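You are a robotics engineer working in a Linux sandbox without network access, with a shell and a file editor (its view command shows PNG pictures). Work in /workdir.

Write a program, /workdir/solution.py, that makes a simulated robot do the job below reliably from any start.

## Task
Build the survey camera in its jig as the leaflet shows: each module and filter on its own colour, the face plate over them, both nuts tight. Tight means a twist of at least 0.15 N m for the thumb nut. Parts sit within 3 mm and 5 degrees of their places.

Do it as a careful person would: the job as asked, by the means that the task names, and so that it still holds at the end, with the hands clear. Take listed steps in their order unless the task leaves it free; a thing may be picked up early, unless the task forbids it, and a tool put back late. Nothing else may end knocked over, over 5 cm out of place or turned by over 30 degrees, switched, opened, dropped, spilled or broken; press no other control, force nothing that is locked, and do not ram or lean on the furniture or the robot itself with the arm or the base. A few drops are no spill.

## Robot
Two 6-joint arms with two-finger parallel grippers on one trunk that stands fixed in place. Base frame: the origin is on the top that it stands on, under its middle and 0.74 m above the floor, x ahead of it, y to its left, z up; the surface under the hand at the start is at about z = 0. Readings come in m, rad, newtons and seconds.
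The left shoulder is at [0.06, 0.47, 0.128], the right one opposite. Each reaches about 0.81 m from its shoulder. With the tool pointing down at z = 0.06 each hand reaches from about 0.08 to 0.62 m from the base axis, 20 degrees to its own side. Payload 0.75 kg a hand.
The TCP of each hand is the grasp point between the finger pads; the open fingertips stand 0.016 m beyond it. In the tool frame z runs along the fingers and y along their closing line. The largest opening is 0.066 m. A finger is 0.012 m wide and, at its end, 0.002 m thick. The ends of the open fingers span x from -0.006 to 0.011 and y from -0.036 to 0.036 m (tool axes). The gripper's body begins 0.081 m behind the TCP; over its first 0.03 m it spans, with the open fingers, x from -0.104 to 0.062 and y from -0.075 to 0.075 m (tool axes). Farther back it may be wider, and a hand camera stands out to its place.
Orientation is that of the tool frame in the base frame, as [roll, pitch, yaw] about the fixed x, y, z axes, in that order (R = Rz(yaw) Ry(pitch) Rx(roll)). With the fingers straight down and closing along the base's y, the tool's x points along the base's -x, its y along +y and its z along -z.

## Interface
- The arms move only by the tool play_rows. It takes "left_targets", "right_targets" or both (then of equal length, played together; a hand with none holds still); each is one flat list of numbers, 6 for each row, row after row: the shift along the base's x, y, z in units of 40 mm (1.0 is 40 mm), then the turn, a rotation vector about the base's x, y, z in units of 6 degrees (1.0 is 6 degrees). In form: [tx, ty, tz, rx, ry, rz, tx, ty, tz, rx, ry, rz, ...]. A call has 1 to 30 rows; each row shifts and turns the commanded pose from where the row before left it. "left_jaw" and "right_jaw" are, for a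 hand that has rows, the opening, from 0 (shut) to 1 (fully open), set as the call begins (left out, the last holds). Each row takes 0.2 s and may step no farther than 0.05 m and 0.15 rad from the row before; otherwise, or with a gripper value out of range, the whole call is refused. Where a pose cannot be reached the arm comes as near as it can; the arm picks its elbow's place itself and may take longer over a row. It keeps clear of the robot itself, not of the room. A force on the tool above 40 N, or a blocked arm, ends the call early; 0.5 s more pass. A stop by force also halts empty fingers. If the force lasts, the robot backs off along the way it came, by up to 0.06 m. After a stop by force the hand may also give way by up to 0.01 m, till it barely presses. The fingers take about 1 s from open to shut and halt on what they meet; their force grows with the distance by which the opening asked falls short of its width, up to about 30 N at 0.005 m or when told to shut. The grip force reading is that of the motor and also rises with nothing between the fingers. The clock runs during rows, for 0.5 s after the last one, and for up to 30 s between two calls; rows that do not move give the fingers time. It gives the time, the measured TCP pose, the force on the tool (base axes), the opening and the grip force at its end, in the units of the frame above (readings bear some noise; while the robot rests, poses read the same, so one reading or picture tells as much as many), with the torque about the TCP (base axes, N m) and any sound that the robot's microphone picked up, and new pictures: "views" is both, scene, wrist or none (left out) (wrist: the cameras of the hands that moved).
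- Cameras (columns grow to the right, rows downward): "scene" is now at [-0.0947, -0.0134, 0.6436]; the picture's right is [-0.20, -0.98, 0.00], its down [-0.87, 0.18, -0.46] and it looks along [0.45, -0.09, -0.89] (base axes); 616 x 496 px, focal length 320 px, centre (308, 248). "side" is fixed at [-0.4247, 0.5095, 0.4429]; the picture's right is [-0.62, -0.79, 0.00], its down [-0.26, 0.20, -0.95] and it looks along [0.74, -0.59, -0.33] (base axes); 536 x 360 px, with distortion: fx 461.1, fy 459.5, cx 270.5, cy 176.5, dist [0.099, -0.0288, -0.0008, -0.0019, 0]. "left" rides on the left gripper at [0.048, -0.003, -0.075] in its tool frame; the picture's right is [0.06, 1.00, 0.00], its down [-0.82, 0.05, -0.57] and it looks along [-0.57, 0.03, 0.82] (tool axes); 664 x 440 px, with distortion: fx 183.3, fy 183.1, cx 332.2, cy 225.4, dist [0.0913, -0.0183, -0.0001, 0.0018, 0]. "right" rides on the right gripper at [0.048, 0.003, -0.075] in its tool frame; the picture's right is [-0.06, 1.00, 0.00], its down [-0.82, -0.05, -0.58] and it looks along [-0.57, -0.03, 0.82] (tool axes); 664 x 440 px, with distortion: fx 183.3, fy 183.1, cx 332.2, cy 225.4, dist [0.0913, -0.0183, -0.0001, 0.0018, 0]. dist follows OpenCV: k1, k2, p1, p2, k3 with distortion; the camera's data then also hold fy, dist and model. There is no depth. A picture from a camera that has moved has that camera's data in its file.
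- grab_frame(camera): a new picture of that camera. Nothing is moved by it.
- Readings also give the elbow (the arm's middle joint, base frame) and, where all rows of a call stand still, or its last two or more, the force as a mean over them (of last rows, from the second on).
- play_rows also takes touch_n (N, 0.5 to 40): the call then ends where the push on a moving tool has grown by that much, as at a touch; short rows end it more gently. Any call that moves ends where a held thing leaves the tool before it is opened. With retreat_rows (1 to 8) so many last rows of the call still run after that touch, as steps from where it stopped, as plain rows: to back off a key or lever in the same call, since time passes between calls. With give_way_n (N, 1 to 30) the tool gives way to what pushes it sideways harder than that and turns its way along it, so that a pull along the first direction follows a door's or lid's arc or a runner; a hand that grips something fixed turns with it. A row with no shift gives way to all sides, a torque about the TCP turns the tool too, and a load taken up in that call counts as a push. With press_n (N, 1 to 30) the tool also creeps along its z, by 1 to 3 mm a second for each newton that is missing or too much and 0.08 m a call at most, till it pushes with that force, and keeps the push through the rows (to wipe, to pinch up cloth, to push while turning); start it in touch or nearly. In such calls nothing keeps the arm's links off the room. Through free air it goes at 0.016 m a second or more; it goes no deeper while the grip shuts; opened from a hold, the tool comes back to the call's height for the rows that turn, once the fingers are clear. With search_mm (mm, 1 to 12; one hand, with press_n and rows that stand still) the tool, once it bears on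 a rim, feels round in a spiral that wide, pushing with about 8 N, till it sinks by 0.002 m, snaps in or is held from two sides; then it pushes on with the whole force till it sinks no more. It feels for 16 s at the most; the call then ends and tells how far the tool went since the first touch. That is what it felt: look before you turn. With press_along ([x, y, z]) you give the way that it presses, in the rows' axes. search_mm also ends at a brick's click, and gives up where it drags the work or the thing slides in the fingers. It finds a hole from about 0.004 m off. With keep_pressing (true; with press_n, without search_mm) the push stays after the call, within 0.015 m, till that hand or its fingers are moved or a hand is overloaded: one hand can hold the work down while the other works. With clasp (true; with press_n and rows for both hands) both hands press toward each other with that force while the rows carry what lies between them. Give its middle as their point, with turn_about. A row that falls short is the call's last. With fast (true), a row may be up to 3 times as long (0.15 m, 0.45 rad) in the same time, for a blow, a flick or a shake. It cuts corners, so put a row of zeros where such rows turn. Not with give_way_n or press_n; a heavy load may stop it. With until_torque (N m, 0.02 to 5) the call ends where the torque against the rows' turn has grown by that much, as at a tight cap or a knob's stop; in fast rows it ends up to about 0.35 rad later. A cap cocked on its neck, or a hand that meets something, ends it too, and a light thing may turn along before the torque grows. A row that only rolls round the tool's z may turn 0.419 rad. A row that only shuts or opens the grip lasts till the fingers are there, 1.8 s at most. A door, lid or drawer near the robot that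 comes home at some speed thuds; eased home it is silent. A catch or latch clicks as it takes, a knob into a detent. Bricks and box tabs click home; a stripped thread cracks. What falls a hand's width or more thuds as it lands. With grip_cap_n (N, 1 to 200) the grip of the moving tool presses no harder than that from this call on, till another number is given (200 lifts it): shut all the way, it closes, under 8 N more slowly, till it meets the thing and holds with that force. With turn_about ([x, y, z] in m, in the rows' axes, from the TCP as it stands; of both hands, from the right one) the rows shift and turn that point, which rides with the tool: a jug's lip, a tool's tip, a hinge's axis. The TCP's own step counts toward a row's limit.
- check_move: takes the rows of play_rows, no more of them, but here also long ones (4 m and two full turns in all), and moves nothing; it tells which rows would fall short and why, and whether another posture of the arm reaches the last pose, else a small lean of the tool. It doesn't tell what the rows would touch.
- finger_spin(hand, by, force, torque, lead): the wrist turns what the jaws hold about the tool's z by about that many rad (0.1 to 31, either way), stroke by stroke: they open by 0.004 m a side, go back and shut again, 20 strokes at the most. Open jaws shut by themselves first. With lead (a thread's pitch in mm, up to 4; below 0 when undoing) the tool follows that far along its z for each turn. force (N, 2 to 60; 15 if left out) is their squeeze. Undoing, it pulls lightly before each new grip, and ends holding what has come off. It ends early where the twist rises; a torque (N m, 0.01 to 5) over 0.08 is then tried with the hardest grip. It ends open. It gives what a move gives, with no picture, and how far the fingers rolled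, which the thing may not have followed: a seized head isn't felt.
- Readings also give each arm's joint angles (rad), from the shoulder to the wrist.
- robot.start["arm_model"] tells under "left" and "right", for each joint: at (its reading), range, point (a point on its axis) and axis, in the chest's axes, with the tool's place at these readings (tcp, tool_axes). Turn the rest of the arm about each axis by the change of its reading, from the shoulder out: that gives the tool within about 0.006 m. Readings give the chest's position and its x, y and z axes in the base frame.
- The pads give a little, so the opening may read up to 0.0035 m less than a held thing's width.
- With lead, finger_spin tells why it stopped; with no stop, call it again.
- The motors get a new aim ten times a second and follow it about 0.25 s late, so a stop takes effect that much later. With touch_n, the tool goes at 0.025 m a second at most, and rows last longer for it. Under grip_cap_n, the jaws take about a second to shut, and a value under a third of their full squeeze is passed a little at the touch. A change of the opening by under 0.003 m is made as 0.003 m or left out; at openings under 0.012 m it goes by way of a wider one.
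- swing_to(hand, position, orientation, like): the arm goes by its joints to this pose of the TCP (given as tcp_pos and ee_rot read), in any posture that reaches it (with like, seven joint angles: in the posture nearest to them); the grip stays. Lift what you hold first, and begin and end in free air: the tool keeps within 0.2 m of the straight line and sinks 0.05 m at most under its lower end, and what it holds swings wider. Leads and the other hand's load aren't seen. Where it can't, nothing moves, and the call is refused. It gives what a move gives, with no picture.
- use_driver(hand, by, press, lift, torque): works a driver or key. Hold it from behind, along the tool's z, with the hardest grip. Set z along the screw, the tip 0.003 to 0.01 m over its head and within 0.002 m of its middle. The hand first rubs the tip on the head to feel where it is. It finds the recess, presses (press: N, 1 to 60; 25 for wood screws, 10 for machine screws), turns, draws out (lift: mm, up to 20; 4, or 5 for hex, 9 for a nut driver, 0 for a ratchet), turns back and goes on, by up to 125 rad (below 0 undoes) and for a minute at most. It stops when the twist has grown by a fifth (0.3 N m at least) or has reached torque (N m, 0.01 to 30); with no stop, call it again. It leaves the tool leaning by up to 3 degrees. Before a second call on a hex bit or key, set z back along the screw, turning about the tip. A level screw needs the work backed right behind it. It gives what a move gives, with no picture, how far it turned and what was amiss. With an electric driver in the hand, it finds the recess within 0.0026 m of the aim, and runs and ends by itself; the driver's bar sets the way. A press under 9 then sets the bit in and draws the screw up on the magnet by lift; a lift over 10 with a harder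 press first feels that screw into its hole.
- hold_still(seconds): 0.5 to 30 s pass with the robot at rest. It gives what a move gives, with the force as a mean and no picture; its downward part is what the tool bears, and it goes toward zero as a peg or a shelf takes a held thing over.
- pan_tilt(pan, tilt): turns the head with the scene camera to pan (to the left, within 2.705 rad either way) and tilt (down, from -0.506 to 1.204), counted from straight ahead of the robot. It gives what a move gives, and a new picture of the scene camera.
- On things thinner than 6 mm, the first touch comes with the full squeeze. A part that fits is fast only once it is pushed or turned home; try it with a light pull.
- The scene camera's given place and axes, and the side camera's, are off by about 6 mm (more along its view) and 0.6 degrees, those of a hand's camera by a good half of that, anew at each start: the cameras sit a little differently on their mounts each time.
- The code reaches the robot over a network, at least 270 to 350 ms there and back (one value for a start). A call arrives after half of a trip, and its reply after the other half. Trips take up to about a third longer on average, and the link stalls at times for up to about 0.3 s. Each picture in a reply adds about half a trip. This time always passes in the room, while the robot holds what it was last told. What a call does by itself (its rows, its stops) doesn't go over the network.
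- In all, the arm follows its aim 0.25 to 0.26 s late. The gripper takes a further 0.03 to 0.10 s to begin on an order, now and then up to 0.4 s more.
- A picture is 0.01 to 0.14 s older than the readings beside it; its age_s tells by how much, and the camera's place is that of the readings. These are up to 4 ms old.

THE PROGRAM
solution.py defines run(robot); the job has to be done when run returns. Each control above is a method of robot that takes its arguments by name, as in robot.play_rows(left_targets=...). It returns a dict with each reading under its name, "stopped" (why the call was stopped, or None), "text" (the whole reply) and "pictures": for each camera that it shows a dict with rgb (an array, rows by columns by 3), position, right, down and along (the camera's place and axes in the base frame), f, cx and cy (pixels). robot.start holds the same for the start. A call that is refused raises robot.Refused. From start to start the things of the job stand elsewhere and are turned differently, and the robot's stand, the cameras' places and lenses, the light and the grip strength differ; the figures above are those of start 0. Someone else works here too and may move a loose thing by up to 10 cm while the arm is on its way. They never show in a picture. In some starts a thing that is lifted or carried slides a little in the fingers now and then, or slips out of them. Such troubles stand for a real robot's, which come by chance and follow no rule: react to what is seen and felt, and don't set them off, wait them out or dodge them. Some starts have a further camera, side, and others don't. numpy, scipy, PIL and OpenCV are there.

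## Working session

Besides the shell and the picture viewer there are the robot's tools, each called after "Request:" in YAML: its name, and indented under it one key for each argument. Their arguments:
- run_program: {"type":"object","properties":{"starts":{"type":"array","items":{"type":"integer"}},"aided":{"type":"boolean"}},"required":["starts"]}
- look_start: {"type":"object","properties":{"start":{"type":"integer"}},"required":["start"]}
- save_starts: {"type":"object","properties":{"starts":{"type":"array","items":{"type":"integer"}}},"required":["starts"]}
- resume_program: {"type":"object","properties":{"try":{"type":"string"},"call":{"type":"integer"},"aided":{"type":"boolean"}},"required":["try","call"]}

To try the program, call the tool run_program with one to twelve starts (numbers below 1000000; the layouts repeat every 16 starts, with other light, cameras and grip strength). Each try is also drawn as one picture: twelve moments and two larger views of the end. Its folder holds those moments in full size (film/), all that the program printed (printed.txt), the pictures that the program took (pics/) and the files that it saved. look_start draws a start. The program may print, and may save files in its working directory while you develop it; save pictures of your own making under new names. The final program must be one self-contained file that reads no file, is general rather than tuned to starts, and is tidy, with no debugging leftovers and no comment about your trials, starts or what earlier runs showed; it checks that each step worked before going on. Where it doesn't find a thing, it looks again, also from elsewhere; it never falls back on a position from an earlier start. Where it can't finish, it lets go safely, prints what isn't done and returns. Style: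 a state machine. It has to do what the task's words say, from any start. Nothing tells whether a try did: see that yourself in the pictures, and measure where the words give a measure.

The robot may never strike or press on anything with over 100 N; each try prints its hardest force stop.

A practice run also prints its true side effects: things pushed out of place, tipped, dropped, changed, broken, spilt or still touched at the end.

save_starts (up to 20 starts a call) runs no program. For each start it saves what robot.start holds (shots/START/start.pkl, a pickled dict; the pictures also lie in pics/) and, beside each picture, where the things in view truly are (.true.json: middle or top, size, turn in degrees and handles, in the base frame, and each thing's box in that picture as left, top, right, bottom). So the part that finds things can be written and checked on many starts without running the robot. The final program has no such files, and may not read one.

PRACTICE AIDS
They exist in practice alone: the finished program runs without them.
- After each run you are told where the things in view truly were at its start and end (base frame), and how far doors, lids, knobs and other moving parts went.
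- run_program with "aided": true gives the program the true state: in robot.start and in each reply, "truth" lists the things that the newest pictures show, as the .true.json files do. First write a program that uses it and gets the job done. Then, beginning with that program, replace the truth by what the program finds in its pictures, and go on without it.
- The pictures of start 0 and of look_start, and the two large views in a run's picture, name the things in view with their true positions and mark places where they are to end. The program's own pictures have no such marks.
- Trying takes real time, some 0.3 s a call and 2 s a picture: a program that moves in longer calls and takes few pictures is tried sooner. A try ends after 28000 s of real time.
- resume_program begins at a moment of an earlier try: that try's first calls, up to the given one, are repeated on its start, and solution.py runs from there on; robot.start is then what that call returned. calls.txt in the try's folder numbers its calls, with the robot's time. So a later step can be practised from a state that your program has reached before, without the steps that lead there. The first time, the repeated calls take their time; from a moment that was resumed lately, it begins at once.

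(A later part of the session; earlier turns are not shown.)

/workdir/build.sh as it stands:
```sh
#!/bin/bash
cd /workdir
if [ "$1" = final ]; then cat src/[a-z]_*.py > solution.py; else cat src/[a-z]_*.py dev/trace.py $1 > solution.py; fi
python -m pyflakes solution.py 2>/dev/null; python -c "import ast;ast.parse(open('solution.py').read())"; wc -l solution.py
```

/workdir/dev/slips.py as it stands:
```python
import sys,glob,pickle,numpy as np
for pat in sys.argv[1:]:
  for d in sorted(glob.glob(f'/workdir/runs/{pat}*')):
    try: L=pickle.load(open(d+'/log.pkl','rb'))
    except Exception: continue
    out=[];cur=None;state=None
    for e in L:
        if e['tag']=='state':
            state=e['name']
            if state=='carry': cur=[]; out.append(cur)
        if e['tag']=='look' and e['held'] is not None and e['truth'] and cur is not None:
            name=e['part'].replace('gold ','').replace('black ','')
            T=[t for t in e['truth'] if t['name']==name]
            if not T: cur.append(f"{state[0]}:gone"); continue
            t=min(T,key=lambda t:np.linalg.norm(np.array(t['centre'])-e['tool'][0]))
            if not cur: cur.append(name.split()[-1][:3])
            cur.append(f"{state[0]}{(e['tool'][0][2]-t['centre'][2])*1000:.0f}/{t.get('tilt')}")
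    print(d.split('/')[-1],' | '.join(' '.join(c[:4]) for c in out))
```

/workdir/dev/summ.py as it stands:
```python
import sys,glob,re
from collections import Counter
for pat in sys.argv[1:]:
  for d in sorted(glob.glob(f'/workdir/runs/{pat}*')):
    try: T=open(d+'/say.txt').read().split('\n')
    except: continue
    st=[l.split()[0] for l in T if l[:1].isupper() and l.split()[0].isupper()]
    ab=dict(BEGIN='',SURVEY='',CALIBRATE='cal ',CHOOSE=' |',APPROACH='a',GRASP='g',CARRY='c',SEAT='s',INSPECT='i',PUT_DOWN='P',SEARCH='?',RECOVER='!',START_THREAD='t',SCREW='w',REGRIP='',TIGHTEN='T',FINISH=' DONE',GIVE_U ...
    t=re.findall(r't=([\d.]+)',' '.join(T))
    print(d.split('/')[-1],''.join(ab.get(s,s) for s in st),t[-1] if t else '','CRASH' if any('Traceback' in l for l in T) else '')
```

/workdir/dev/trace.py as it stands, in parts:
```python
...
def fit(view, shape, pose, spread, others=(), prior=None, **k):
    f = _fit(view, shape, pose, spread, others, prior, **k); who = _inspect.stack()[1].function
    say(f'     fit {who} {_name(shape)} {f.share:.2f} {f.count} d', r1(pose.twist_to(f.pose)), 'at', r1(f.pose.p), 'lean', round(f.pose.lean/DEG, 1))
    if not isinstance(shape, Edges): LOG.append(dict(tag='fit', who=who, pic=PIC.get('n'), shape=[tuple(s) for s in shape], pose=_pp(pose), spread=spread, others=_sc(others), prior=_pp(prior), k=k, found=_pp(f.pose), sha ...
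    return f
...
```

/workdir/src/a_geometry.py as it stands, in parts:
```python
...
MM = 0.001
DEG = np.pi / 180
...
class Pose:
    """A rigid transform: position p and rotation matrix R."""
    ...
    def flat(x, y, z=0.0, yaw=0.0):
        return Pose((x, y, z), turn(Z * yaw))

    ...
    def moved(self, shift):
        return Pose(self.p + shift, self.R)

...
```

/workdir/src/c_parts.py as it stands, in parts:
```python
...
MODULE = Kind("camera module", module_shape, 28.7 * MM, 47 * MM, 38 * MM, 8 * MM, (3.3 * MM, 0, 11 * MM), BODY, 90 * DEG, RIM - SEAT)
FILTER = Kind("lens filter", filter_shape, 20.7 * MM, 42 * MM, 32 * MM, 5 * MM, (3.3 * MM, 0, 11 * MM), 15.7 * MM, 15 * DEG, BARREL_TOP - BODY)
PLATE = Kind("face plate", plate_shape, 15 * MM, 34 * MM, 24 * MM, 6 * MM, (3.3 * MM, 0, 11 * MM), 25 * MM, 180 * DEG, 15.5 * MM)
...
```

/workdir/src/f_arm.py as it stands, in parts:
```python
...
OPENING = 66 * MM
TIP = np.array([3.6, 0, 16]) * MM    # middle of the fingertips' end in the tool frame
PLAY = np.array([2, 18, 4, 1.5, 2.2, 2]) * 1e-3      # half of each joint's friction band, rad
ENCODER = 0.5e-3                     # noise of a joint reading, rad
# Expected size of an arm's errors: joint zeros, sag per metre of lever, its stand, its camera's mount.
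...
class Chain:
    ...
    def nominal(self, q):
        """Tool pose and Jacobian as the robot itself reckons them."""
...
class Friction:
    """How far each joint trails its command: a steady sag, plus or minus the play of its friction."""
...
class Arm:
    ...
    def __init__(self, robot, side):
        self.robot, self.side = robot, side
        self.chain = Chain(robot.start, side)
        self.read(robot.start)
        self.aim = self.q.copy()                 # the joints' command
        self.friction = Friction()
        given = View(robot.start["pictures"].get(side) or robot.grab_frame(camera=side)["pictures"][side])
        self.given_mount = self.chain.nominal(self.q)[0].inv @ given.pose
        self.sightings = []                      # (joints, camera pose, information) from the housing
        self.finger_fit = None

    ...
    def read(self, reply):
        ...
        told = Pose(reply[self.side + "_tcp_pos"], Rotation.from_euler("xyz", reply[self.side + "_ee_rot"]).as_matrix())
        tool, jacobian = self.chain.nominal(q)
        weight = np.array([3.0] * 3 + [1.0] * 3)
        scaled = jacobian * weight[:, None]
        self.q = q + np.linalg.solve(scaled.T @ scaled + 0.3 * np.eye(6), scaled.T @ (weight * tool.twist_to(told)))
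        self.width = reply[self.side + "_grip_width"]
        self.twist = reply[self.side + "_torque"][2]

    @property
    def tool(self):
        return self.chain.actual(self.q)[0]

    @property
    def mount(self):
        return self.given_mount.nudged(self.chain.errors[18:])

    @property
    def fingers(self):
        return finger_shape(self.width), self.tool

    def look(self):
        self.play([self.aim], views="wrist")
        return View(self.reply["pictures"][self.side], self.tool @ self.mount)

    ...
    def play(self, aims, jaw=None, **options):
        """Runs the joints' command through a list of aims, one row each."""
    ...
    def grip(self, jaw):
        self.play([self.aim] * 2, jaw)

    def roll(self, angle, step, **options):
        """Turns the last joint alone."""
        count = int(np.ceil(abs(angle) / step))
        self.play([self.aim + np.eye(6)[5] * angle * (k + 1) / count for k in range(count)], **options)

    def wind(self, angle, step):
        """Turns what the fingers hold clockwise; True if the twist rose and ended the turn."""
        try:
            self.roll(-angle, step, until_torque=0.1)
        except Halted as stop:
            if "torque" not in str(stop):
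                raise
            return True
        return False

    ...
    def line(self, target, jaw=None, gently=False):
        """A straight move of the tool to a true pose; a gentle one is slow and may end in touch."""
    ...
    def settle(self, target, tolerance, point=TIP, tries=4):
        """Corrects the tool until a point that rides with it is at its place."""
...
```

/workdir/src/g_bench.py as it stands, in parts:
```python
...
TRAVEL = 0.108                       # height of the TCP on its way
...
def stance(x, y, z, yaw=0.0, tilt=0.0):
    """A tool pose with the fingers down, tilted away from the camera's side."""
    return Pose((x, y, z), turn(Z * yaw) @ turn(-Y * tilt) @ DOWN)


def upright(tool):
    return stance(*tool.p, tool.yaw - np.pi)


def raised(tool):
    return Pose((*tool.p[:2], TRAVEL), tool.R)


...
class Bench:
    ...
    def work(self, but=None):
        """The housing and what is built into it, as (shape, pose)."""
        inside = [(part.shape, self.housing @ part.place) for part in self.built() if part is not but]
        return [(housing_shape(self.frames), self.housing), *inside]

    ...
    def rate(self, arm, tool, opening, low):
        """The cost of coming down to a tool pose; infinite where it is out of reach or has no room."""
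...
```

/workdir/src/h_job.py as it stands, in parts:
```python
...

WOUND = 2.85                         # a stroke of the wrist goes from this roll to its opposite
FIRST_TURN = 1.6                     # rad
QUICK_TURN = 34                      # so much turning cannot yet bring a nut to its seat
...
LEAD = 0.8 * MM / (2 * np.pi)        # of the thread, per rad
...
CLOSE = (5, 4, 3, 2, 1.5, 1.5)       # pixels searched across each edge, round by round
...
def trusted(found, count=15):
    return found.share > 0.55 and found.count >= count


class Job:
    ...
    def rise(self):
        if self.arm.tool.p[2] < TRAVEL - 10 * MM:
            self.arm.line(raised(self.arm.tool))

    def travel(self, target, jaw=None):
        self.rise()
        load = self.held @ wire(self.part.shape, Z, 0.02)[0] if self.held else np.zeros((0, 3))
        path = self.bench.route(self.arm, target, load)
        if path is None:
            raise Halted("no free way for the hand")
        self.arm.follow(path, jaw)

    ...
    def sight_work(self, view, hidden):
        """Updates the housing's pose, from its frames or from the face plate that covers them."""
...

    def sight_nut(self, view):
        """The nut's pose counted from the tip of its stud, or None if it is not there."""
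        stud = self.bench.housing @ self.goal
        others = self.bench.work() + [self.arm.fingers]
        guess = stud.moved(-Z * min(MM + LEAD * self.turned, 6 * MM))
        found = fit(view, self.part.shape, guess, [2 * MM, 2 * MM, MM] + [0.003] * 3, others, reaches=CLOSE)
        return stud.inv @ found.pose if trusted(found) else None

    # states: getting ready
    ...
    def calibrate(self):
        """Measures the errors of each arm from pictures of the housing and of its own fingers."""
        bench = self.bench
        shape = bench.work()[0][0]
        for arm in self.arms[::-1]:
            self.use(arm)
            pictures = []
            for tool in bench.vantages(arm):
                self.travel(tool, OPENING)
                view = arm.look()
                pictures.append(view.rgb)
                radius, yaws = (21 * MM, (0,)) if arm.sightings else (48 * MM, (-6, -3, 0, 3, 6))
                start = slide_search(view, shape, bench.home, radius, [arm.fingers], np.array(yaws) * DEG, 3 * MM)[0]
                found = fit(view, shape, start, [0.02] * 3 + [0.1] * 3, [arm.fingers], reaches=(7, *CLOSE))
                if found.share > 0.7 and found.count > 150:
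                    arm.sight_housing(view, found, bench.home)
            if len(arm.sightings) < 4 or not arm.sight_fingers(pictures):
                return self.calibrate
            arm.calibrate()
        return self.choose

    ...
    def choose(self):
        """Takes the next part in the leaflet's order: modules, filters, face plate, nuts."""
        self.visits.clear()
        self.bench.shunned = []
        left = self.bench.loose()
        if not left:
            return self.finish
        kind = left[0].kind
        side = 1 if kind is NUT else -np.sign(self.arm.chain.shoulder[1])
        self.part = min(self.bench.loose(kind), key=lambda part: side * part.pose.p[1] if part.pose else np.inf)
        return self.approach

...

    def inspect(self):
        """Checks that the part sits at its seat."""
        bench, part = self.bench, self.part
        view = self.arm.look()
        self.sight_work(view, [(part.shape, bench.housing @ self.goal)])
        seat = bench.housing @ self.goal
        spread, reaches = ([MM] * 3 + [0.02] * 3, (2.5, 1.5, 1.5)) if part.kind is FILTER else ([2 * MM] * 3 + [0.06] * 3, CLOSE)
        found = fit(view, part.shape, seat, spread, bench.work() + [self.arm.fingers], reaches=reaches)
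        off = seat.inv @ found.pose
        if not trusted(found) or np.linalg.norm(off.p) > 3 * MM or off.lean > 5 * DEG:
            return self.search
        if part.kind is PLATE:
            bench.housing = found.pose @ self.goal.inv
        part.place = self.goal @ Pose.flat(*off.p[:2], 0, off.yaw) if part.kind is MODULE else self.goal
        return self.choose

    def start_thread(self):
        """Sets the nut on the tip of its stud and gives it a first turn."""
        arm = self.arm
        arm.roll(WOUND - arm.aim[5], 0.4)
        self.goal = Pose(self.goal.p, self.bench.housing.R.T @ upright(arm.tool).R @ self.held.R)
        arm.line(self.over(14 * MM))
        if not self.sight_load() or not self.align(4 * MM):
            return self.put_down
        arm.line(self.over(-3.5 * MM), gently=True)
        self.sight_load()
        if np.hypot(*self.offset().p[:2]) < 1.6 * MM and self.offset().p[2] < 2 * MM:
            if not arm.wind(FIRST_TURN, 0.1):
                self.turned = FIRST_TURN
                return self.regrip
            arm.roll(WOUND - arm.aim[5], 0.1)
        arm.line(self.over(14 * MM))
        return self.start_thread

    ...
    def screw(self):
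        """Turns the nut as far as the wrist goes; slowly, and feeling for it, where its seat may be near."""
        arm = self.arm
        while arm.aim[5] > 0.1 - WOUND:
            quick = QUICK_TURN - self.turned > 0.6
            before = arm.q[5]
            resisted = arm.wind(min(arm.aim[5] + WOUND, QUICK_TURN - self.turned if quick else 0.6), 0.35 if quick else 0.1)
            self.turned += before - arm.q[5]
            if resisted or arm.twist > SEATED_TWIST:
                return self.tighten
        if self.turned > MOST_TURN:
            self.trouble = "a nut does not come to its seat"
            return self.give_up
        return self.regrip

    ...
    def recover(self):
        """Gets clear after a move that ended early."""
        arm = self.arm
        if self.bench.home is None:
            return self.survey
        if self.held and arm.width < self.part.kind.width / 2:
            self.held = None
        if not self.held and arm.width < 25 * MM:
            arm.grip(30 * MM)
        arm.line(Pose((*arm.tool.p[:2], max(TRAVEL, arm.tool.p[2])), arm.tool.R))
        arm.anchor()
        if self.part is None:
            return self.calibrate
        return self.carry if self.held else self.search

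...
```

View /workdir/view/b.png

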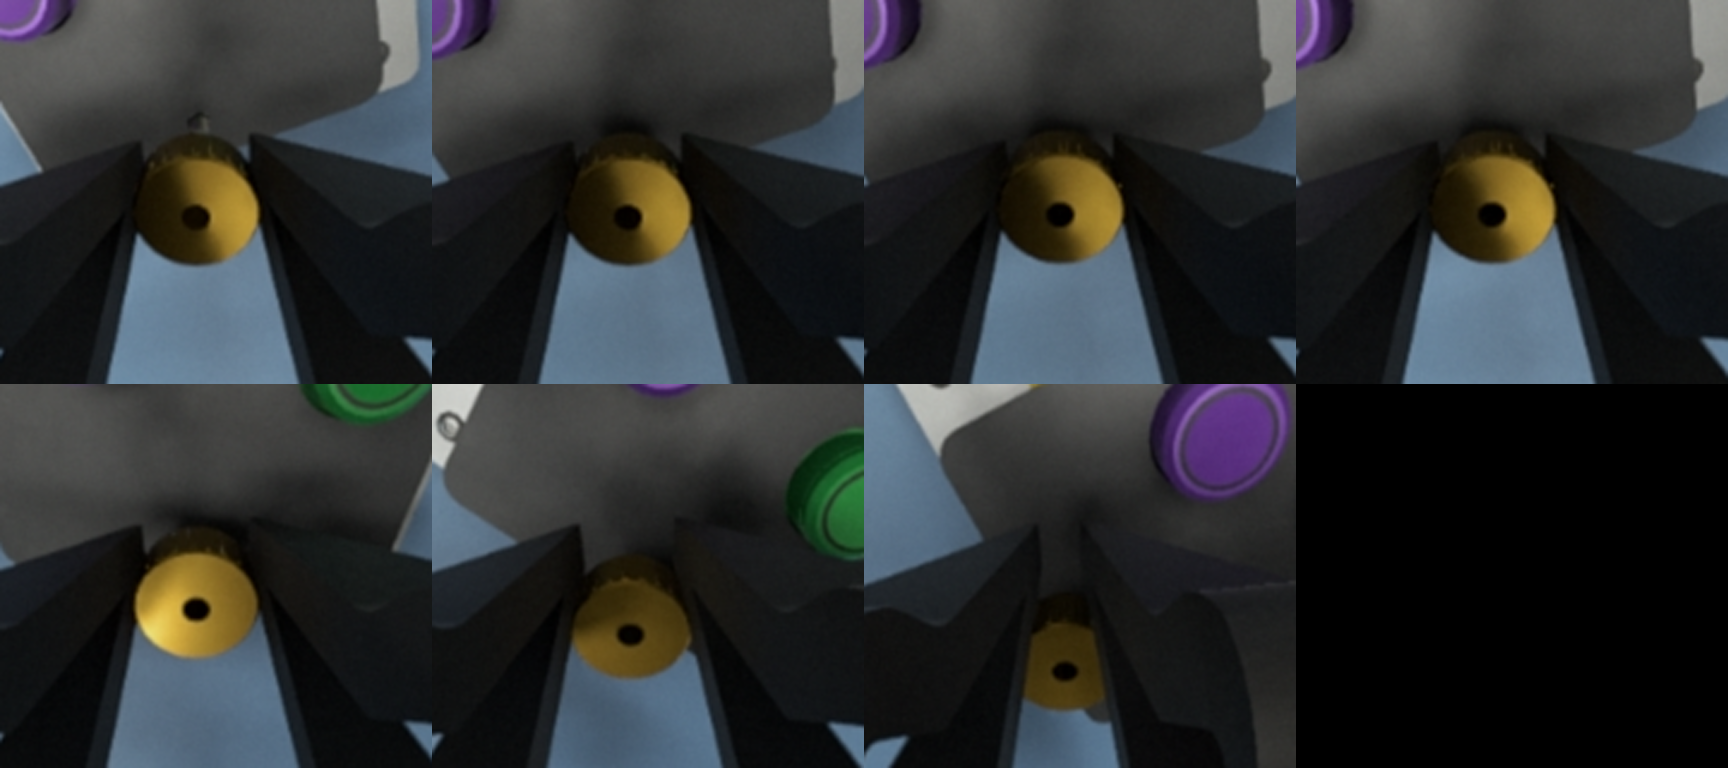

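```bash
cd /workdir && python - <<'EOF'
p='/workdir/src/f_arm.py'; s=open(p).read()
s=s.replace('''        self.friction = Friction()
        given''','''        self.friction = Friction()
        self.sense = np.sign(self.chain.nominal(self.q)[1][5, 5])      # the wrists mirror each other
        given''')
a=s.index("    def roll(self"); b=s.index("    def wind(self")
s=s[:a]+'''    def roll(self, angle, step, **options):
        """Turns the last joint alone, counter-clockwise as seen from above."""
        count = max(1, int(np.ceil(abs(angle) / step - 1e-6)))
        self.play([self.aim + np.eye(6)[5] * self.sense * angle * (k + 1) / count for k in range(count)], **options)

    def unwind(self, step=0.4):
        self.roll(2 * WOUND - self.stroke, step)

'''+s[b:]
s=s.replace('''    @property
    def mount(self):''','''    @property
    def stroke(self):
        """How far the wrist can still turn clockwise."""
        return WOUND + self.sense * self.aim[5]

    @property
    def mount(self):''')
s=s.replace('''ENCODER = 0.5e-3 ''','''WOUND = 2.85                         # a stroke of the wrist goes from this roll to its opposite
ENCODER = 0.5e-3 ''')
open(p,'w').write(s)
p='/workdir/src/h_job.py'; s=open(p).read()
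s=s.replace("WOUND = 2.85                         # a stroke of the wrist goes from this roll to its opposite\n","")
s=s.replace("arm.roll(WOUND - arm.aim[5], 0.4)","arm.unwind()").replace("arm.roll(WOUND - arm.aim[5], 0.1)","arm.unwind(0.1)")
s=s.replace('''        while arm.aim[5] > 0.1 - WOUND:
            quick = QUICK_TURN - self.turned > 0.6
            before = arm.q[5]
            resisted = arm.wind(min(arm.aim[5] + WOUND, QUICK_TURN - self.turned if quick else 0.6), 0.35 if quick else 0.1)
            self.turned += before - arm.q[5]
''','''        while arm.stroke > 0.1:
            quick, before = QUICK_TURN - self.turned > 0.6, arm.stroke
            resisted = arm.wind(min(before, QUICK_TURN - self.turned if quick else 0.6), 0.35 if quick else 0.1)
            self.turned += before - arm.stroke
''')
s=s.replace('''    def sight_nut(self, view):
        """The nut's pose counted from the tip of its stud, or None if it is not there."""
        stud = self.bench.housing @ self.goal
        others = self.bench.work() + [self.arm.fingers]
        guess = stud.moved(-Z * min(MM + LEAD * self.turned, 6 * MM))
        found = fit(view, self.part.shape, guess, [2 * MM, 2 * MM, MM] + [0.003] * 3, others, reaches=CLOSE)
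        return stud.inv @ found.pose if trusted(found) else None
''','''    def views_of_seat(self):
        """Views of the part's seat, with the housing's pose updated: from where the hand is, then from other sides."""
        arm, bench = self.arm, self.bench
        for swing in (0, 60, -120, 150, -60):
            if swing:
                tool = stance(*(bench.housing @ self.goal.p)[:2], TRAVEL, arm.tool.yaw - np.pi + swing * DEG)
                if bench.rate(arm, tool, OPENING, []) == np.inf:
                    continue
                self.travel(tool)
            view = arm.look()
            self.sight_work(view, [(self.part.shape, bench.housing @ self.goal)])
            yield view

    def sight_nut(self):
        """The nut's pose counted from the tip of its stud, or None if it is not there."""
        for view in self.views_of_seat():
            stud = self.bench.housing @ self.goal
            guess = stud.moved(-Z * min(MM + LEAD * self.turned, 6 * MM))
            found = fit(view, self.part.shape, guess, [2 * MM, 2 * MM, MM] + [0.003] * 3,
                        self.bench.work() + [self.arm.fingers], reaches=CLOSE)
            if trusted(found):
                return stud.inv @ found.pose
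        return None
''')
a=s.index("    def inspect(self):"); b=s.index("    def start_thread(self):")
s=s[:a]+'''    def inspect(self):
        """Checks that the part sits at its seat."""
        bench, part, kind = self.bench, self.part, self.part.kind
        spread, reaches = ([MM] * 3 + [0.02] * 3, (2.5, 1.5, 1.5)) if kind is FILTER else ([2 * MM] * 3 + [0.06] * 3, CLOSE)
        for view in self.views_of_seat():
            seat = bench.housing @ self.goal
            found = fit(view, part.shape, seat, spread, bench.work() + [self.arm.fingers], reaches=reaches)
            off = seat.inv @ found.pose
            if trusted(found) and np.linalg.norm(off.p) < 3 * MM and off.lean < (2 if kind is PLATE else 5) * DEG:
                if kind is PLATE:
                    bench.housing = found.pose @ self.goal.inv
                part.place = self.goal @ Pose.flat(*off.p[:2], 0, off.yaw) if kind is MODULE else self.goal
                return self.choose
        return self.search

'''+s[b:]
s=s.replace('''        view = arm.look()
        self.sight_work(view, [(self.part.shape, bench.housing @ self.goal)])
        nut = self.sight_nut(view)
        if nut is None:
            self.rise()
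            return self.search
        axis = bench.housing @ self.goal @ (nut.p * (0.5, 0.5, 1))
        arm.settle(Pose(axis + Z * (5 * MM + TIP[2]), upright(arm.tool).R), MM, Z * 4 * MM, tries=3)
''','''        nut = self.sight_nut()
        if nut is None:
            self.turned = 0.0
            return self.search
        around = Pose(bench.housing @ self.goal @ (nut.p * (0.5, 0.5, 1)) + Z * (5 * MM + TIP[2]), upright(arm.tool).R)
        if arm.tool.p[2] > around.p[2] + 15 * MM:
            arm.line(raised(around))
            arm.line(around)
            return self.regrip
        arm.settle(around, MM, Z * 4 * MM, tries=3)
''')
s=s.replace('''        view = arm.look()
        self.sight_work(view, [(self.part.shape, self.bench.housing @ self.goal)])
        nut = self.sight_nut(view)
        if nut is None or''','''        nut = self.sight_nut()
        if nut is None or''')
s=s.replace('''        self.bench.shunned = []
        left''','''        self.bench.shunned, self.turned = [], 0.0
        left''')
s=s.replace('''            if not arm.wind(FIRST_TURN, 0.1):
                self.turned = FIRST_TURN
                return self.regrip
            arm.unwind(0.1)
''','''            self.turned = FIRST_TURN
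            arm.wind(FIRST_TURN, 0.1)
            return self.regrip
''')
s=s.replace('''        if not self.held and arm.width < 25 * MM:
            arm.grip(30 * MM)
''','''        if self.turned or not self.held and arm.width > 10 * MM:
            self.held = None
            arm.grip(arm.width + 10 * MM)
''')
s=s.replace("return self.carry if self.held else self.search","return self.regrip if self.turned else self.carry if self.held else self.search")
open(p,'w').write(s)
EOF
./build.sh
```

```text
1724 solution.py
```

Request:
run_program:
  starts: [50,51,53,54]
  aided: true

```text
start 50: the program ran to its end; ended at 775 s after 333 calls; force stops 0; side effects: none; picture: runs/026_start50/film.png
truly, at the start (base frame, m): blue camera module middle [0.389, -0.177, 0.02], turned -180.0 degrees; blue lens filter middle [0.087, -0.054, 0.009], turned -117.0 degrees; green camera module middle [0.443, -0.027, 0.02], turned 53.0 degrees; green lens filter middle [0.375, -0.082, 0.009], turned 19.0 degrees; red camera module middle [0.146, 0.199, 0.02], turned 179.0 degrees; red lens filter middle [0.296, 0.109, 0.009], turned 138.0 degrees; purple camera module middle [0.102, 0.296, 0.02], turned 86.0 degrees; purple lens filter middle [0.286, -0.323, 0.009], turned -177.0 degrees; face plate middle [0.36, -0.431, 0.013], turned 175.0 degrees; thumb nut middle [0.454, 0.182, 0.011], turned 117.0 degrees; thumb nut middle [0.391, 0.194, 0.011], turned 36.0 degrees; camera housing middle [0.288, -0.08, 0.032], turned -90.0 degrees; leaflet middle [0.653, -0.136, 0.133], turned -90.0 degrees
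truly, at the end (base frame, m): blue camera module middle [0.314, -0.055, 0.036], turned 179.0 degrees; blue lens filter middle [0.314, -0.055, 0.052], turned -57.0 degrees; green camera module middle [0.313, -0.105, 0.036], turned -1.0 degrees; green lens filter middle [0.313, -0.105, 0.052], turned -12.0 degrees; red camera module middle [0.264, -0.055, 0.036], turned -1.0 degrees; red lens filter middle [0.264, -0.055, 0.052], turned -12.0 degrees; purple camera module middle [0.263, -0.104, 0.036], turned -91.0 degrees; purple lens filter middle [0.263, -0.104, 0.052], turned 154.0 degrees; face plate middle [0.288, -0.079, 0.059], turned -91.0 degrees; thumb nut middle [0.287, -0.148, 0.06], turned -180.0 degrees; thumb nut middle [0.391, 0.194, 0.011], turned 36.0 degrees; torch middle [0.663, 0.44, 0.022], turned -94.0 degrees; camera housing middle [0.288, -0.08, 0.032], turned -91.0 degrees; tablet computer middle [0.663, -0.6, 0.004], turned -86.0 degrees
Stopped: a nut is stuck above the face plate. Not done: gold thumb nut, gold thumb nut
visits to trouble states: {'put_down': 1}

start 51: the program ran to its end; ended at 815 s after 360 calls; force stops 0; side effects: none; picture: runs/026_start51/film.png
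truly, at the start (base frame, m): blue camera module middle [0.321, 0.125, 0.02], turned 97.0 degrees; blue lens filter middle [0.177, -0.217, 0.009], turned -143.0 degrees; green camera module middle [0.148, 0.2, 0.02], turned 159.0 degrees; green lens filter middle [0.292, -0.401, 0.009], turned 71.0 degrees; red camera module middle [0.177, 0.303, 0.02], turned -96.0 degrees; red lens filter middle [0.056, -0.242, 0.009], turned -126.0 degrees; purple camera module middle [0.441, 0.027, 0.02], turned -62.0 degrees; purple lens filter middle [0.15, 0.052, 0.009], turned -58.0 degrees; face plate middle [0.417, -0.094, 0.013], turned -96.0 degrees; thumb nut middle [0.389, 0.296, 0.011], turned 85.0 degrees; thumb nut middle [0.121, 0.106, 0.011], turned 131.0 degrees; camera housing middle [0.288, -0.08, 0.032], turned -90.0 degrees; torch middle [0.663, 0.44, 0.022], turned -94.0 degrees; leaflet middle [0.66, -0.125, 0.133], turned -95.0 degrees
truly, at the end (base frame, m): blue camera module middle [0.314, -0.055, 0.036], turned 90.0 degrees; blue lens filter middle [0.314, -0.054, 0.052], turned 157.0 degrees; green camera module middle [0.313, -0.105, 0.036], turned -91.0 degrees; green lens filter middle [0.313, -0.104, 0.052], turned -76.0 degrees; red camera module middle [0.263, -0.054, 0.036], turned 179.0 degrees; red lens filter middle [0.263, -0.054, 0.052], turned -7.0 degrees; purple camera module middle [0.263, -0.104, 0.036], turned -90.0 degrees; purple lens filter middle [0.263, -0.104, 0.052], turned 32.0 degrees; face plate middle [0.288, -0.079, 0.059], turned -90.0 degrees; thumb nut middle [0.389, 0.296, 0.011], turned 85.0 degrees; thumb nut middle [0.287, -0.148, 0.06], turned -97.0 degrees; torch middle [0.663, 0.44, 0.022], turned -94.0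 degrees; tablet computer middle [0.663, -0.6, 0.004], turned -86.0 degrees; camera housing middle [0.288, -0.08, 0.032], turned -91.0 degrees
Stopped: a nut is stuck above the face plate. Not done: gold thumb nut, gold thumb nut
visits to trouble states: {'put_down': 1}

start 53: the program ran to its end; ended at 967 s after 483 calls; force stops 0; side effects: none; picture: runs/026_start53/film.png
truly, at the start (base frame, m): blue camera module middle [0.363, 0.36, 0.02], turned 113.0 degrees; blue lens filter middle [0.413, 0.098, 0.009], turned 66.0 degrees; green camera module middle [0.16, 0.114, 0.02], turned 74.0 degrees; green lens filter middle [0.406, -0.001, 0.009], turned -77.0 degrees; red camera module middle [0.482, 0.187, 0.02], turned 77.0 degrees; red lens filter middle [0.483, -0.063, 0.009], turned 88.0 degrees; purple camera module middle [0.233, 0.367, 0.02], turned 84.0 degrees; purple lens filter middle [0.241, -0.143, 0.009], turned 166.0 degrees; face plate middle [0.198, -0.272, 0.013], turned 162.0 degrees; thumb nut middle [0.386, 0.204, 0.011], turned -79.0 degrees; thumb nut middle [0.274, 0.229, 0.011], turned 57.0 degrees; tablet computer middle [0.663, -0.5, 0.004], turned -86.0 degrees; camera housing middle [0.288, 0.02, 0.032], turned -90.0 degrees
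truly, at the end (base frame, m): blue camera module middle [0.314, 0.045, 0.036], turned 180.0 degrees; blue lens filter middle [0.314, 0.045, 0.052], turned 157.0 degrees; green camera module middle [0.313, -0.005, 0.036], turned 179.0 degrees; green lens filter middle [0.313, -0.005, 0.052], turned -77.0 degrees; red camera module middle [0.264, 0.046, 0.036], turned 180.0 degrees; red lens filter middle [0.264, 0.046, 0.052], turned -150.0 degrees; purple camera module middle [0.263, -0.004, 0.036], turned -1.0 degrees; purple lens filter middle [0.263, -0.004, 0.052], turned -104.0 degrees; face plate middle [0.288, 0.02, 0.059], turned 89.0 degrees; thumb nut middle [0.288, -0.048, 0.06], turned 16.0 degrees; thumb nut middle [0.274, 0.229, 0.011], turned 57.0 degrees; torch middle [0.663, 0.54, 0.022], turned -94.0 degrees; tablet computer middle [0.663, -0.5, 0.004], turned -86.0 degrees
Stopped: a nut is stuck above the face plate. Not done: gold thumb nut, gold thumb nut
visits to trouble states: {'search': 1, 'recover': 1}

start 54: the program ran to its end; ended at 936 s after 421 calls; force stops 0; side effects: none; picture: runs/026_start54/film.png
truly, at the start (base frame, m): blue camera module middle [0.486, 0.225, 0.02], turned 162.0 degrees; blue lens filter middle [0.368, -0.097, 0.009], turned -158.0 degrees; green camera module middle [0.355, 0.137, 0.02], turned 52.0 degrees; green lens filter middle [0.305, -0.22, 0.009], turned -17.0 degrees; red camera module middle [0.38, 0.304, 0.02], turned -179.0 degrees; red lens filter middle [0.417, 0.053, 0.009], turned -30.0 degrees; purple camera module middle [0.145, 0.163, 0.02], turned -171.0 degrees; purple lens filter middle [0.255, -0.121, 0.009], turned -148.0 degrees; face plate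 middle [0.176, -0.318, 0.013], turned -37.0 degrees; thumb nut middle [0.278, 0.199, 0.011], turned 101.0 degrees; thumb nut middle [0.193, 0.371, 0.011], turned 164.0 degrees; camera housing middle [0.288, 0.02, 0.032], turned -90.0 degrees; leaflet middle [0.637, -0.118, 0.133], turned -99.0 degrees
truly, at the end (base frame, m): blue camera module middle [0.313, 0.045, 0.036], turned -90.0 degrees; blue lens filter middle [0.313, 0.046, 0.052], turned 169.0 degrees; green camera module middle [0.313, -0.005, 0.036], turned 90.0 degrees; green lens filter middle [0.313, -0.004, 0.052], turned -79.0 degrees; red camera module middle [0.263, 0.045, 0.036], turned -90.0 degrees; red lens filter middle [0.264, 0.046, 0.052], turned -151.0 degrees; purple camera module middle [0.263, -0.004, 0.036], turned 89.0 degrees; purple lens filter middle [0.263, -0.004, 0.052], turned -179.0 degrees; face plate middle [0.288, 0.02, 0.058], turned -90.0 degrees; thumb nut middle [0.287, -0.048, 0.06], turned -137.0 degrees; thumb nut middle [0.288, 0.088, 0.06], turned -91.0 degrees; tablet computer middle [0.663, -0.5, 0.004], turned -86.0 degrees; torch middle [0.663, 0.54, 0.022], turned -94.0 degrees
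The survey camera is built and both nuts are tight.
visits to trouble states: {}
```

```bash
cd /workdir && python dev/summ.py 026 && python dev/slips.py 026; for s in 50 51; do grep -n "" runs/026_start$s/say.txt | sed -n '/START_THREAD/,$p' | grep -v "grip t=" | cut -c1-170 | awk 'NR<=14 || 1' | (head -16; echo ...; tail -32); done
```

```text
026_start50 cal  |agcsi |agcsi |agcsi |agcsi |agcsi |agcsi |agcsi |agcsi |agcsi |agcPagctwwwwwwwT GAVE UP 770.1 
026_start51 cal  |agcsssi |agcsi |agcsi |agcsi |agcsi |agcsi |agcsi |agcsi |agcsi |agcPagctwwwwwwwT GAVE UP 810.2 
026_start53 cal  |aga?agcsi |agcsi |agcsi |agcsssi |agcsi |agcsi |agcsi |agcsi |agcsi |agctwwwwwwwTwTwT!wTwTwTwTwT GAVE UP 961.0 
026_start54 cal  |agcsi |agcsi |agcsi |agcsssi |agcsi |agcsi |agcsi |agcsi |agcsi |agctwwwwwwwTwT |agctwwwwwwwT | DONE 930.1 
026_start50 mod c5/0 s7/0 s7/0 | mod c5/1 s3/1 s4/0 | mod c5/1 s5/0 s6/0 | mod c5/0 s5/1 s5/0 | fil c11/1 s11/1 s11/1 | fil c12/0 s12/0 s11/0 | fil c12/0 s12/1 s12/1 | fil c12/0 s11/1 s12/1 | pla c9/1 s9/0 s9/1 | nut c9/1 p9/0 | nut c7/0 s6/0 s7/1
026_start51 mod c5/0 s7/1 s7/0 | mod c7/1 s8/1 s9/3 | mod c4/0 s5/0 s4/0 | mod c10/1 s10/1 s10/1 | fil c10/1 s9/2 s10/0 | fil c12/0 s16/1 s16/1 | fil c11/1 s10/0 s11/0 | fil c11/0 s12/2 s12/1 | pla c9/0 s8/1 s8/0 | nut c8/1 p8/1 | nut c8/1 s6/1 s6/1
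026_start53 mod c4/0 s3/0 s3/0 | mod c3/0 s3/0 s4/0 | mod c4/0 s4/0 s4/0 | mod c4/0 s4/0 s4/0 | fil c11/0 s12/0 s11/0 | fil c14/0 s13/1 s13/2 | fil c12/0 s12/1 s13/1 | fil c11/1 s10/0 s10/0 | pla c8/0 s7/1 s8/0 | nut c8/0 s7/1 s7/1
026_start54 mod c9/0 s8/0 s8/0 | mod c3/0 s4/1 s5/1 | mod c6/0 s5/0 s5/0 | mod c5/0 s5/1 s5/0 | fil c10/0 s10/1 s10/0 | fil c13/1 s13/1 s14/1 | fil c11/0 s11/0 s11/0 | fil c15/0 s14/0 s14/1 | pla c10/0 s12/1 s12/0 | nut c9/1 s9/0 s9/0 | nut c9/1 s10/1 s10/1
363:START_THREAD gold thumb nut right c269 t=621.6 cpu=45 
364:   roll t=625.2 w=22.2 g=33.7 tz=-0.03 q5=-2.835 lag5=-15  
365:   look#83 c272 t=628.4 w=22.2 tool [ 284.7 -151.4   83.9] truth [([287, -148, 78], -152.0, 0), ([391, 194, 11], 36.0, 0)]
366:     fit sight_held nut:gol 0.98 40 d [-0.2 -0.3 -0.8  0.9 -2.5  0. ] at [ 284.1 -151.8   66.4] lean 0.2
367:     fit sight_work plate:bla 0.84 189 d [ 0.4 -0.6  0.4  0.4  3.2 -2.4] at [284.1 -83.9  45.2] lean 0.2
368:   look#84 c274 t=632.0 w=22.2 tool [ 286.1 -151.4   75.6] truth [([288, -148, 69], -152.0, 1), ([391, 194, 11], 36.0, 0)]
369:     fit sight_held nut:gol 1.00 40 d [-0.1 -0.1 -0.3  0.8 -2.2 -0. ] at [ 285.3 -151.9   57.8] lean 0.3
370:     fit sight_work plate:bla 0.85 182 d [ 0.   0.1  0.4 -0.5  0.4 -1.1] at [284.2 -83.8  45.6] lean 0.2
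371:     offset [-0.  -0.1  2.9] lean 0.0 held [-0.8 -0.  17.8]
372:   look#85 c276 t=636.1 w=22.2 tool [ 286.  -151.5   70.9] truth [([288, -148, 65], -153.0, 0), ([391, 194, 11], 36.0, 0)]
373:     fit sight_held nut:gol 0.97 39 d [-0.1 -0.  -0.2  1.8 -2.7 -0. ] at [ 285.1 -152.1   53. ] lean 0.1
374:     fit sight_work plate:bla 0.85 176 d [ 0.2  0.3 -0.  -0.3 -0.3 -0.1] at [284.4 -83.5  45.5] lean 0.1
375:     offset [-0.6  0.4 -1.9] lean 0.1 held [-0.9 -0.1 17.9]
376:   roll t=641.3 w=22.2 g=33.3 tz=0.1 q5=-1.244 lag5=5  
377:REGRIP gold thumb nut right c277 t=641.3 cpu=47 
379:   roll t=644.6 w=41.4 g=0.0 tz=-0.02 q5=-2.838 lag5=-12  
...
409:START_THREAD gold thumb nut right c286 t=648.0 cpu=49 
410:   roll t=651.3 w=22.4 g=21.9 tz=0.0 q5=-2.839 lag5=-11  
411:   look#91 c289 t=654.7 w=22.4 tool [ 280.9 -145.9   84.3] truth [([389, 296, 11], 85.0, 0), ([287, -149, 78], -76.0, 1)]
412:     fit sight_held nut:gol 0.95 38 d [-0.4 -0.2 -0.4 -0.  -1.3 -0. ] at [ 281.1 -145.5   66.5] lean 0.2
413:     fit sight_work plate:bla 0.83 198 d [ 0.  -0.8  1.1  2.7  1.7 -3.4] at [282.8 -77.3  45.5] lean 0.2
414:   look#92 c293 t=662.3 w=22.4 tool [ 280.6 -147.4   75.4] truth [([389, 296, 11], 85.0, 0), ([287, -150, 69], -76.0, 1)]
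415:     fit sight_held nut:gol 0.90 36 d [-0.2 -0.1 -0.2 -0.2 -1.2  0. ] at [ 280.5 -147.3   57.3] lean 0.4
416:     fit sight_work plate:bla 0.87 187 d [-0.2  0.2 -0.2  0.2 -0.2  0.9] at [282.6 -77.1  45.3] lean 0.2
417:     offset [-0.3  2.3  2.7] lean 0.4 held [ 0.2 -0.2 18.1]
418:   look#93 c296 t=667.9 w=22.4 tool [ 281.3 -145.    77.1] truth [([389, 296, 11], 85.0, 0), ([288, -148, 71], -76.0, 1)]
419:     fit sight_held nut:gol 0.88 35 d [ 0.1 -0.   0.1  0.  -1.1 -0. ] at [ 281.3 -144.7   59.1] lean 0.1
420:     fit sight_work plate:bla 0.88 192 d [-0.1  0.   0.1 -0.1  0.5  0.3] at [282.4 -77.1  45.4] lean 0.2
421:     offset [ 0.1 -0.3  4.4] lean 0.1 held [ 0.2 -0.2 18. ]
422:   look#94 c298 t=671.9 w=22.4 tool [ 281.7 -144.4   71.3] truth [([389, 296, 11], 85.0, 0), ([288, -147, 65], -75.0, 0)]
423:     fit sight_held nut:gol 0.95 37 d [-0.4 -0.3  0.1  0.8 -0.2 -0. ] at [ 281.3 -144.4   53.4] lean 0.2
424:     fit sight_work plate:bla 0.82 156 d [-0.   1.  -0.1 -1.4  1.   4.3] at [282.4 -76.   45.3] lean 0.3
...
```

```bash
cd /workdir && grep -n "" runs/026_start53/say.txt | grep -B14 -A14 "^[0-9]*:RECOVER" | cut -c1-250; grep -n "" runs/026_start53/say.txt | sed -n '/START_THREAD/,$p' | grep -v "grip t=\|fit sight_work" | cut -c1-150 | tail -70
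```

```text
529:   roll t=814.9 w=22.2 g=19.8 tz=-0.08 q5=2.788 lag5=4 stopped in row 3 (left hand): the torque grew by the amount asked; the commanded pose is now the measured one 
530:TIGHTEN gold thumb nut left c371 t=814.9 cpu=56 
531:   roll t=816.0 w=22.2 g=19.2 tz=0.04 q5=2.788 lag5=-16  
532:   roll t=817.1 w=22.2 g=19.7 tz=0.09 q5=2.771 lag5=-19  
533:   roll t=818.2 w=22.2 g=20.2 tz=0.15 q5=2.752 lag5=-20  
534:   roll t=819.3 w=21.8 g=20.3 tz=0.1 q5=2.729 lag5=-17  
535:   roll t=820.3 w=21.8 g=20.6 tz=0.08 q5=2.712 lag5=-21  
536:   roll t=821.4 w=21.8 g=20.5 tz=0.1 q5=2.693 lag5=-22  
537:SCREW gold thumb nut left c377 t=821.4 cpu=56 
538:   roll t=824.0 w=19.1 g=19.8 tz=0.15 q5=2.095 lag5=-23  
539:TIGHTEN gold thumb nut left c378 t=824.0 cpu=56 
540:   roll t=825.1 w=19.1 g=20.3 tz=0.16 q5=2.077 lag5=-25  
541:   roll t=826.1 w=18.7 g=19.2 tz=0.09 q5=2.052 lag5=-20  
542:   roll t=827.5 w=0.0 g=12.8 tz=-0.03 q5=2.032 lag5=4 stopped in row 1 (left hand): the held thing left the tool; the commanded pose is now the measured one 
543:RECOVER gold thumb nut left c381 t=827.5 cpu=56 stopped in row 1 (left hand): the held thing left the tool; the commanded pose is now the measured one
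544:   grip t=828.9 w=10.1 g=0.1 tz=-0.04 q5=2.032 lag5=4  
545:REGRIP gold thumb nut left c384 t=832.2 cpu=56 
546:   grip t=834.0 w=41.0 g=0.0 tz=-0.03 q5=2.039 lag5=-3  
547:   roll t=835.5 w=41.0 g=0.0 tz=-0.05 q5=2.842 lag5=8  
548:   look#101 c387 t=836.6 w=41.0 tool [276.4 -58.4 102.2] truth [([289, -47, 60], 30.0, 0), ([274, 229, 11], 57.0, 0)]
549:     fit sight_work plate:bla 0.88 257 d [ 0.2  0.6  0.   1.2  1.2 12.5] at [289.   22.7  45.8] lean 0.2
550:     fit sight_nut nut:gol 1.00 31 d [ 0.1 -0.4  0.5  0.4 -0.2 -0. ] at [289.1 -45.8  49.5] lean 0.1
551:REGRIP gold thumb nut left c389 t=841.7 cpu=57 
552:   grip t=842.9 w=41.0 g=0.1 tz=-0.01 q5=2.818 lag5=1  
553:   roll t=844.0 w=41.0 g=0.1 tz=-0.01 q5=2.846 lag5=4  
554:   look#102 c392 t=845.1 w=41.0 tool [290.6 -46.9  69.4] truth [([289, -47, 60], 30.0, 0), ([274, 229, 11], 57.0, 0)]
555:     fit sight_work plate:bla 0.88 236 d [ 0.3 -0.1 -0.  -1.7 -0.6 -1.9] at [289.3  22.6  45.8] lean 0.1
556:     fit sight_nut nut:gol 0.97 38 d [ 0.4 -0.4  0.1  0.1 -0.1  0. ] at [289.6 -45.9  49.2] lean 0.2
557:   grip t=851.3 w=22.6 g=20.1 tz=-0.03 q5=2.842 lag5=1  
580:   roll t=877.4 w=22.6 g=19.9 tz=-0.06 q5=2.838 lag5=-12 stopped in row 3 (left hand): the torque grew by the amount asked; the commanded pose is 
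581:TIGHTEN gold thumb nut left c415 t=877.4 cpu=58 
582:   roll t=878.5 w=22.6 g=20.5 tz=0.21 q5=2.838 lag5=-32  
583:   roll t=879.5 w=22.6 g=19.8 tz=0.25 q5=2.824 lag5=-38  
584:   roll t=880.6 w=22.6 g=19.9 tz=0.19 q5=2.797 lag5=-31  
585:   roll t=881.6 w=22.6 g=19.5 tz=0.24 q5=2.781 lag5=-35  
586:   roll t=882.7 w=22.6 g=20.1 tz=0.15 q5=2.758 lag5=-33  
587:   roll t=883.8 w=22.6 g=20.1 tz=0.17 q5=2.737 lag5=-31  
588:   roll t=884.8 w=22.6 g=20.3 tz=0.2 q5=2.721 lag5=-35  
589:   roll t=885.9 w=22.6 g=20.0 tz=0.15 q5=2.696 lag5=-31  
590:   roll t=887.0 w=22.6 g=19.9 tz=0.15 q5=2.676 lag5=-30  
591:   roll t=888.1 w=23.0 g=20.3 tz=0.08 q5=2.655 lag5=-30  
592:   roll t=889.2 w=23.0 g=20.0 tz=0.12 q5=2.640 lag5=-35  
593:REGRIP gold thumb nut left c426 t=889.2 cpu=58 
595:   roll t=891.9 w=41.0 g=0.0 tz=-0.04 q5=2.855 lag5=-5  
596:   look#104 c429 t=893.0 w=41.0 tool [287.6 -44.6  66.5] truth [([287, -48, 60], 25.0, 0), ([274, 229, 11], 57.0, 0)]
598:     fit sight_nut nut:gol 0.97 39 d [ 0.3 -0.3 -0.  -0.  -0.4  0. ] at [287.8 -46.3  48.8] lean 0.2
600:SCREW gold thumb nut left c432 t=899.2 cpu=59 
601:   roll t=900.5 w=22.6 g=19.3 tz=-0.12 q5=2.829 lag5=-14 stopped in row 3 (left hand): the torque grew by the amount asked; the commanded pose is 
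602:TIGHTEN gold thumb nut left c433 t=900.5 cpu=59 
603:   roll t=901.5 w=22.2 g=20.0 tz=0.1 q5=2.832 lag5=-37  
604:   roll t=902.6 w=22.2 g=19.5 tz=0.18 q5=2.815 lag5=-40  
605:   roll t=903.6 w=22.6 g=20.3 tz=0.21 q5=2.791 lag5=-36  
606:   roll t=904.7 w=22.6 g=20.4 tz=0.22 q5=2.779 lag5=-44  
607:   roll t=905.7 w=22.6 g=20.3 tz=0.17 q5=2.758 lag5=-43  
608:   roll t=906.8 w=22.6 g=20.2 tz=0.22 q5=2.735 lag5=-40  
609:   roll t=907.8 w=22.6 g=19.5 tz=0.25 q5=2.716 lag5=-41  
610:   roll t=908.8 w=22.6 g=19.9 tz=0.24 q5=2.693 lag5=-38  
611:   roll t=909.9 w=22.6 g=20.2 tz=0.16 q5=2.678 lag5=-42  
612:   roll t=911.0 w=22.6 g=20.2 tz=0.14 q5=2.655 lag5=-40  
613:   roll t=912.2 w=22.6 g=20.1 tz=0.2 q5=2.635 lag5=-40  
614:REGRIP gold thumb nut left c444 t=912.2 cpu=59 
616:   roll t=914.7 w=40.6 g=0.0 tz=-0.03 q5=2.861 lag5=-11  
617:   look#105 c447 t=915.7 w=40.6 tool [287.2 -46.   67.4] truth [([287, -48, 60], 21.0, 0), ([274, 229, 11], 57.0, 0)]
619:     fit sight_nut nut:gol 0.90 35 d [ 0.4 -0.9  0.7 -1.6 -0.2  0. ] at [288.4 -46.5  49.5] lean 0.3
621:SCREW gold thumb nut left c451 t=923.5 cpu=60 
622:   roll t=925.0 w=22.6 g=20.3 tz=-0.1 q5=2.764 lag5=-20 stopped in row 3 (left hand): the torque grew by the amount asked; the commanded pose is n
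623:TIGHTEN gold thumb nut left c452 t=925.0 cpu=60 
624:   roll t=926.0 w=22.2 g=20.0 tz=0.17 q5=2.759 lag5=-35  
625:   roll t=927.1 w=22.6 g=20.8 tz=0.18 q5=2.746 lag5=-41  
626:   roll t=928.2 w=22.6 g=19.6 tz=0.19 q5=2.725 lag5=-41  
627:   roll t=929.3 w=22.6 g=19.5 tz=0.22 q5=2.705 lag5=-41  
628:   roll t=930.4 w=22.6 g=20.4 tz=0.18 q5=2.684 lag5=-40  
629:   roll t=931.7 w=22.6 g=19.8 tz=0.18 q5=2.670 lag5=-46  
630:   roll t=932.8 w=22.6 g=19.6 tz=0.25 q5=2.648 lag5=-44  
631:   roll t=933.8 w=22.6 g=19.8 tz=0.19 q5=2.628 lag5=-44  
632:   roll t=935.0 w=22.6 g=20.0 tz=0.21 q5=2.606 lag5=-42  
633:   roll t=936.1 w=22.6 g=19.3 tz=0.17 q5=2.588 lag5=-44  
634:   roll t=937.2 w=22.6 g=19.8 tz=0.15 q5=2.566 lag5=-41  
635:REGRIP gold thumb nut left c463 t=937.2 cpu=60 
637:   roll t=939.9 w=41.0 g=0.1 tz=0.02 q5=2.866 lag5=-16  
638:   look#106 c466 t=941.0 w=41.0 tool [287.1 -46.3  71.6] truth [([288, -48, 60], 19.0, 0), ([274, 229, 11], 57.0, 0)]
640:     fit sight_nut nut:gol 0.97 38 d [ 0.2 -0.6  0.3 -0.1  0.9 -0. ] at [288.1 -46.1  49.2] lean 0.2
642:SCREW gold thumb nut left c467 t=943.2 cpu=60 
643:   roll t=944.7 w=22.6 g=20.1 tz=-0.07 q5=2.719 lag5=-20 stopped in row 3 (left hand): the torque grew by the amount asked; the commanded pose is 
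644:TIGHTEN gold thumb nut left c468 t=944.7 cpu=60 
645:   roll t=945.8 w=22.2 g=19.9 tz=0.16 q5=2.721 lag5=-42  
646:   roll t=946.8 w=22.6 g=20.0 tz=0.15 q5=2.705 lag5=-46  
647:   roll t=948.0 w=22.6 g=20.0 tz=0.18 q5=2.684 lag5=-45  
648:   roll t=949.0 w=22.6 g=20.1 tz=0.17 q5=2.665 lag5=-45  
649:   roll t=950.0 w=22.6 g=20.5 tz=0.16 q5=2.651 lag5=-52  
650:   roll t=951.1 w=22.6 g=20.0 tz=0.19 q5=2.622 lag5=-43  
651:   roll t=952.1 w=22.6 g=20.5 tz=0.27 q5=2.613 lag5=-54  
652:   roll t=953.3 w=22.6 g=19.9 tz=0.23 q5=2.593 lag5=-54  
653:   roll t=954.3 w=22.6 g=20.2 tz=0.18 q5=2.564 lag5=-45  
654:   roll t=955.4 w=22.6 g=19.6 tz=0.26 q5=2.553 lag5=-54  
655:   roll t=956.4 w=23.0 g=20.5 tz=0.18 q5=2.528 lag5=-48  
657:   look#107 c482 t=961.0 w=41.0 tool [287.7 -47.1 105.8] truth [([288, -48, 60], 16.0, 0), ([274, 229, 11], 57.0, 0)]
659:     fit sight_nut nut:gol 0.82 33 d [-0.1 -2.2  3.2 -0.5 -0.1  0. ] at [287.9 -47.9  52.1] lean 0.2
660:GIVE_UP gold thumb nut left c482 t=961.0 cpu=61 a nut is stuck above the face plate
```

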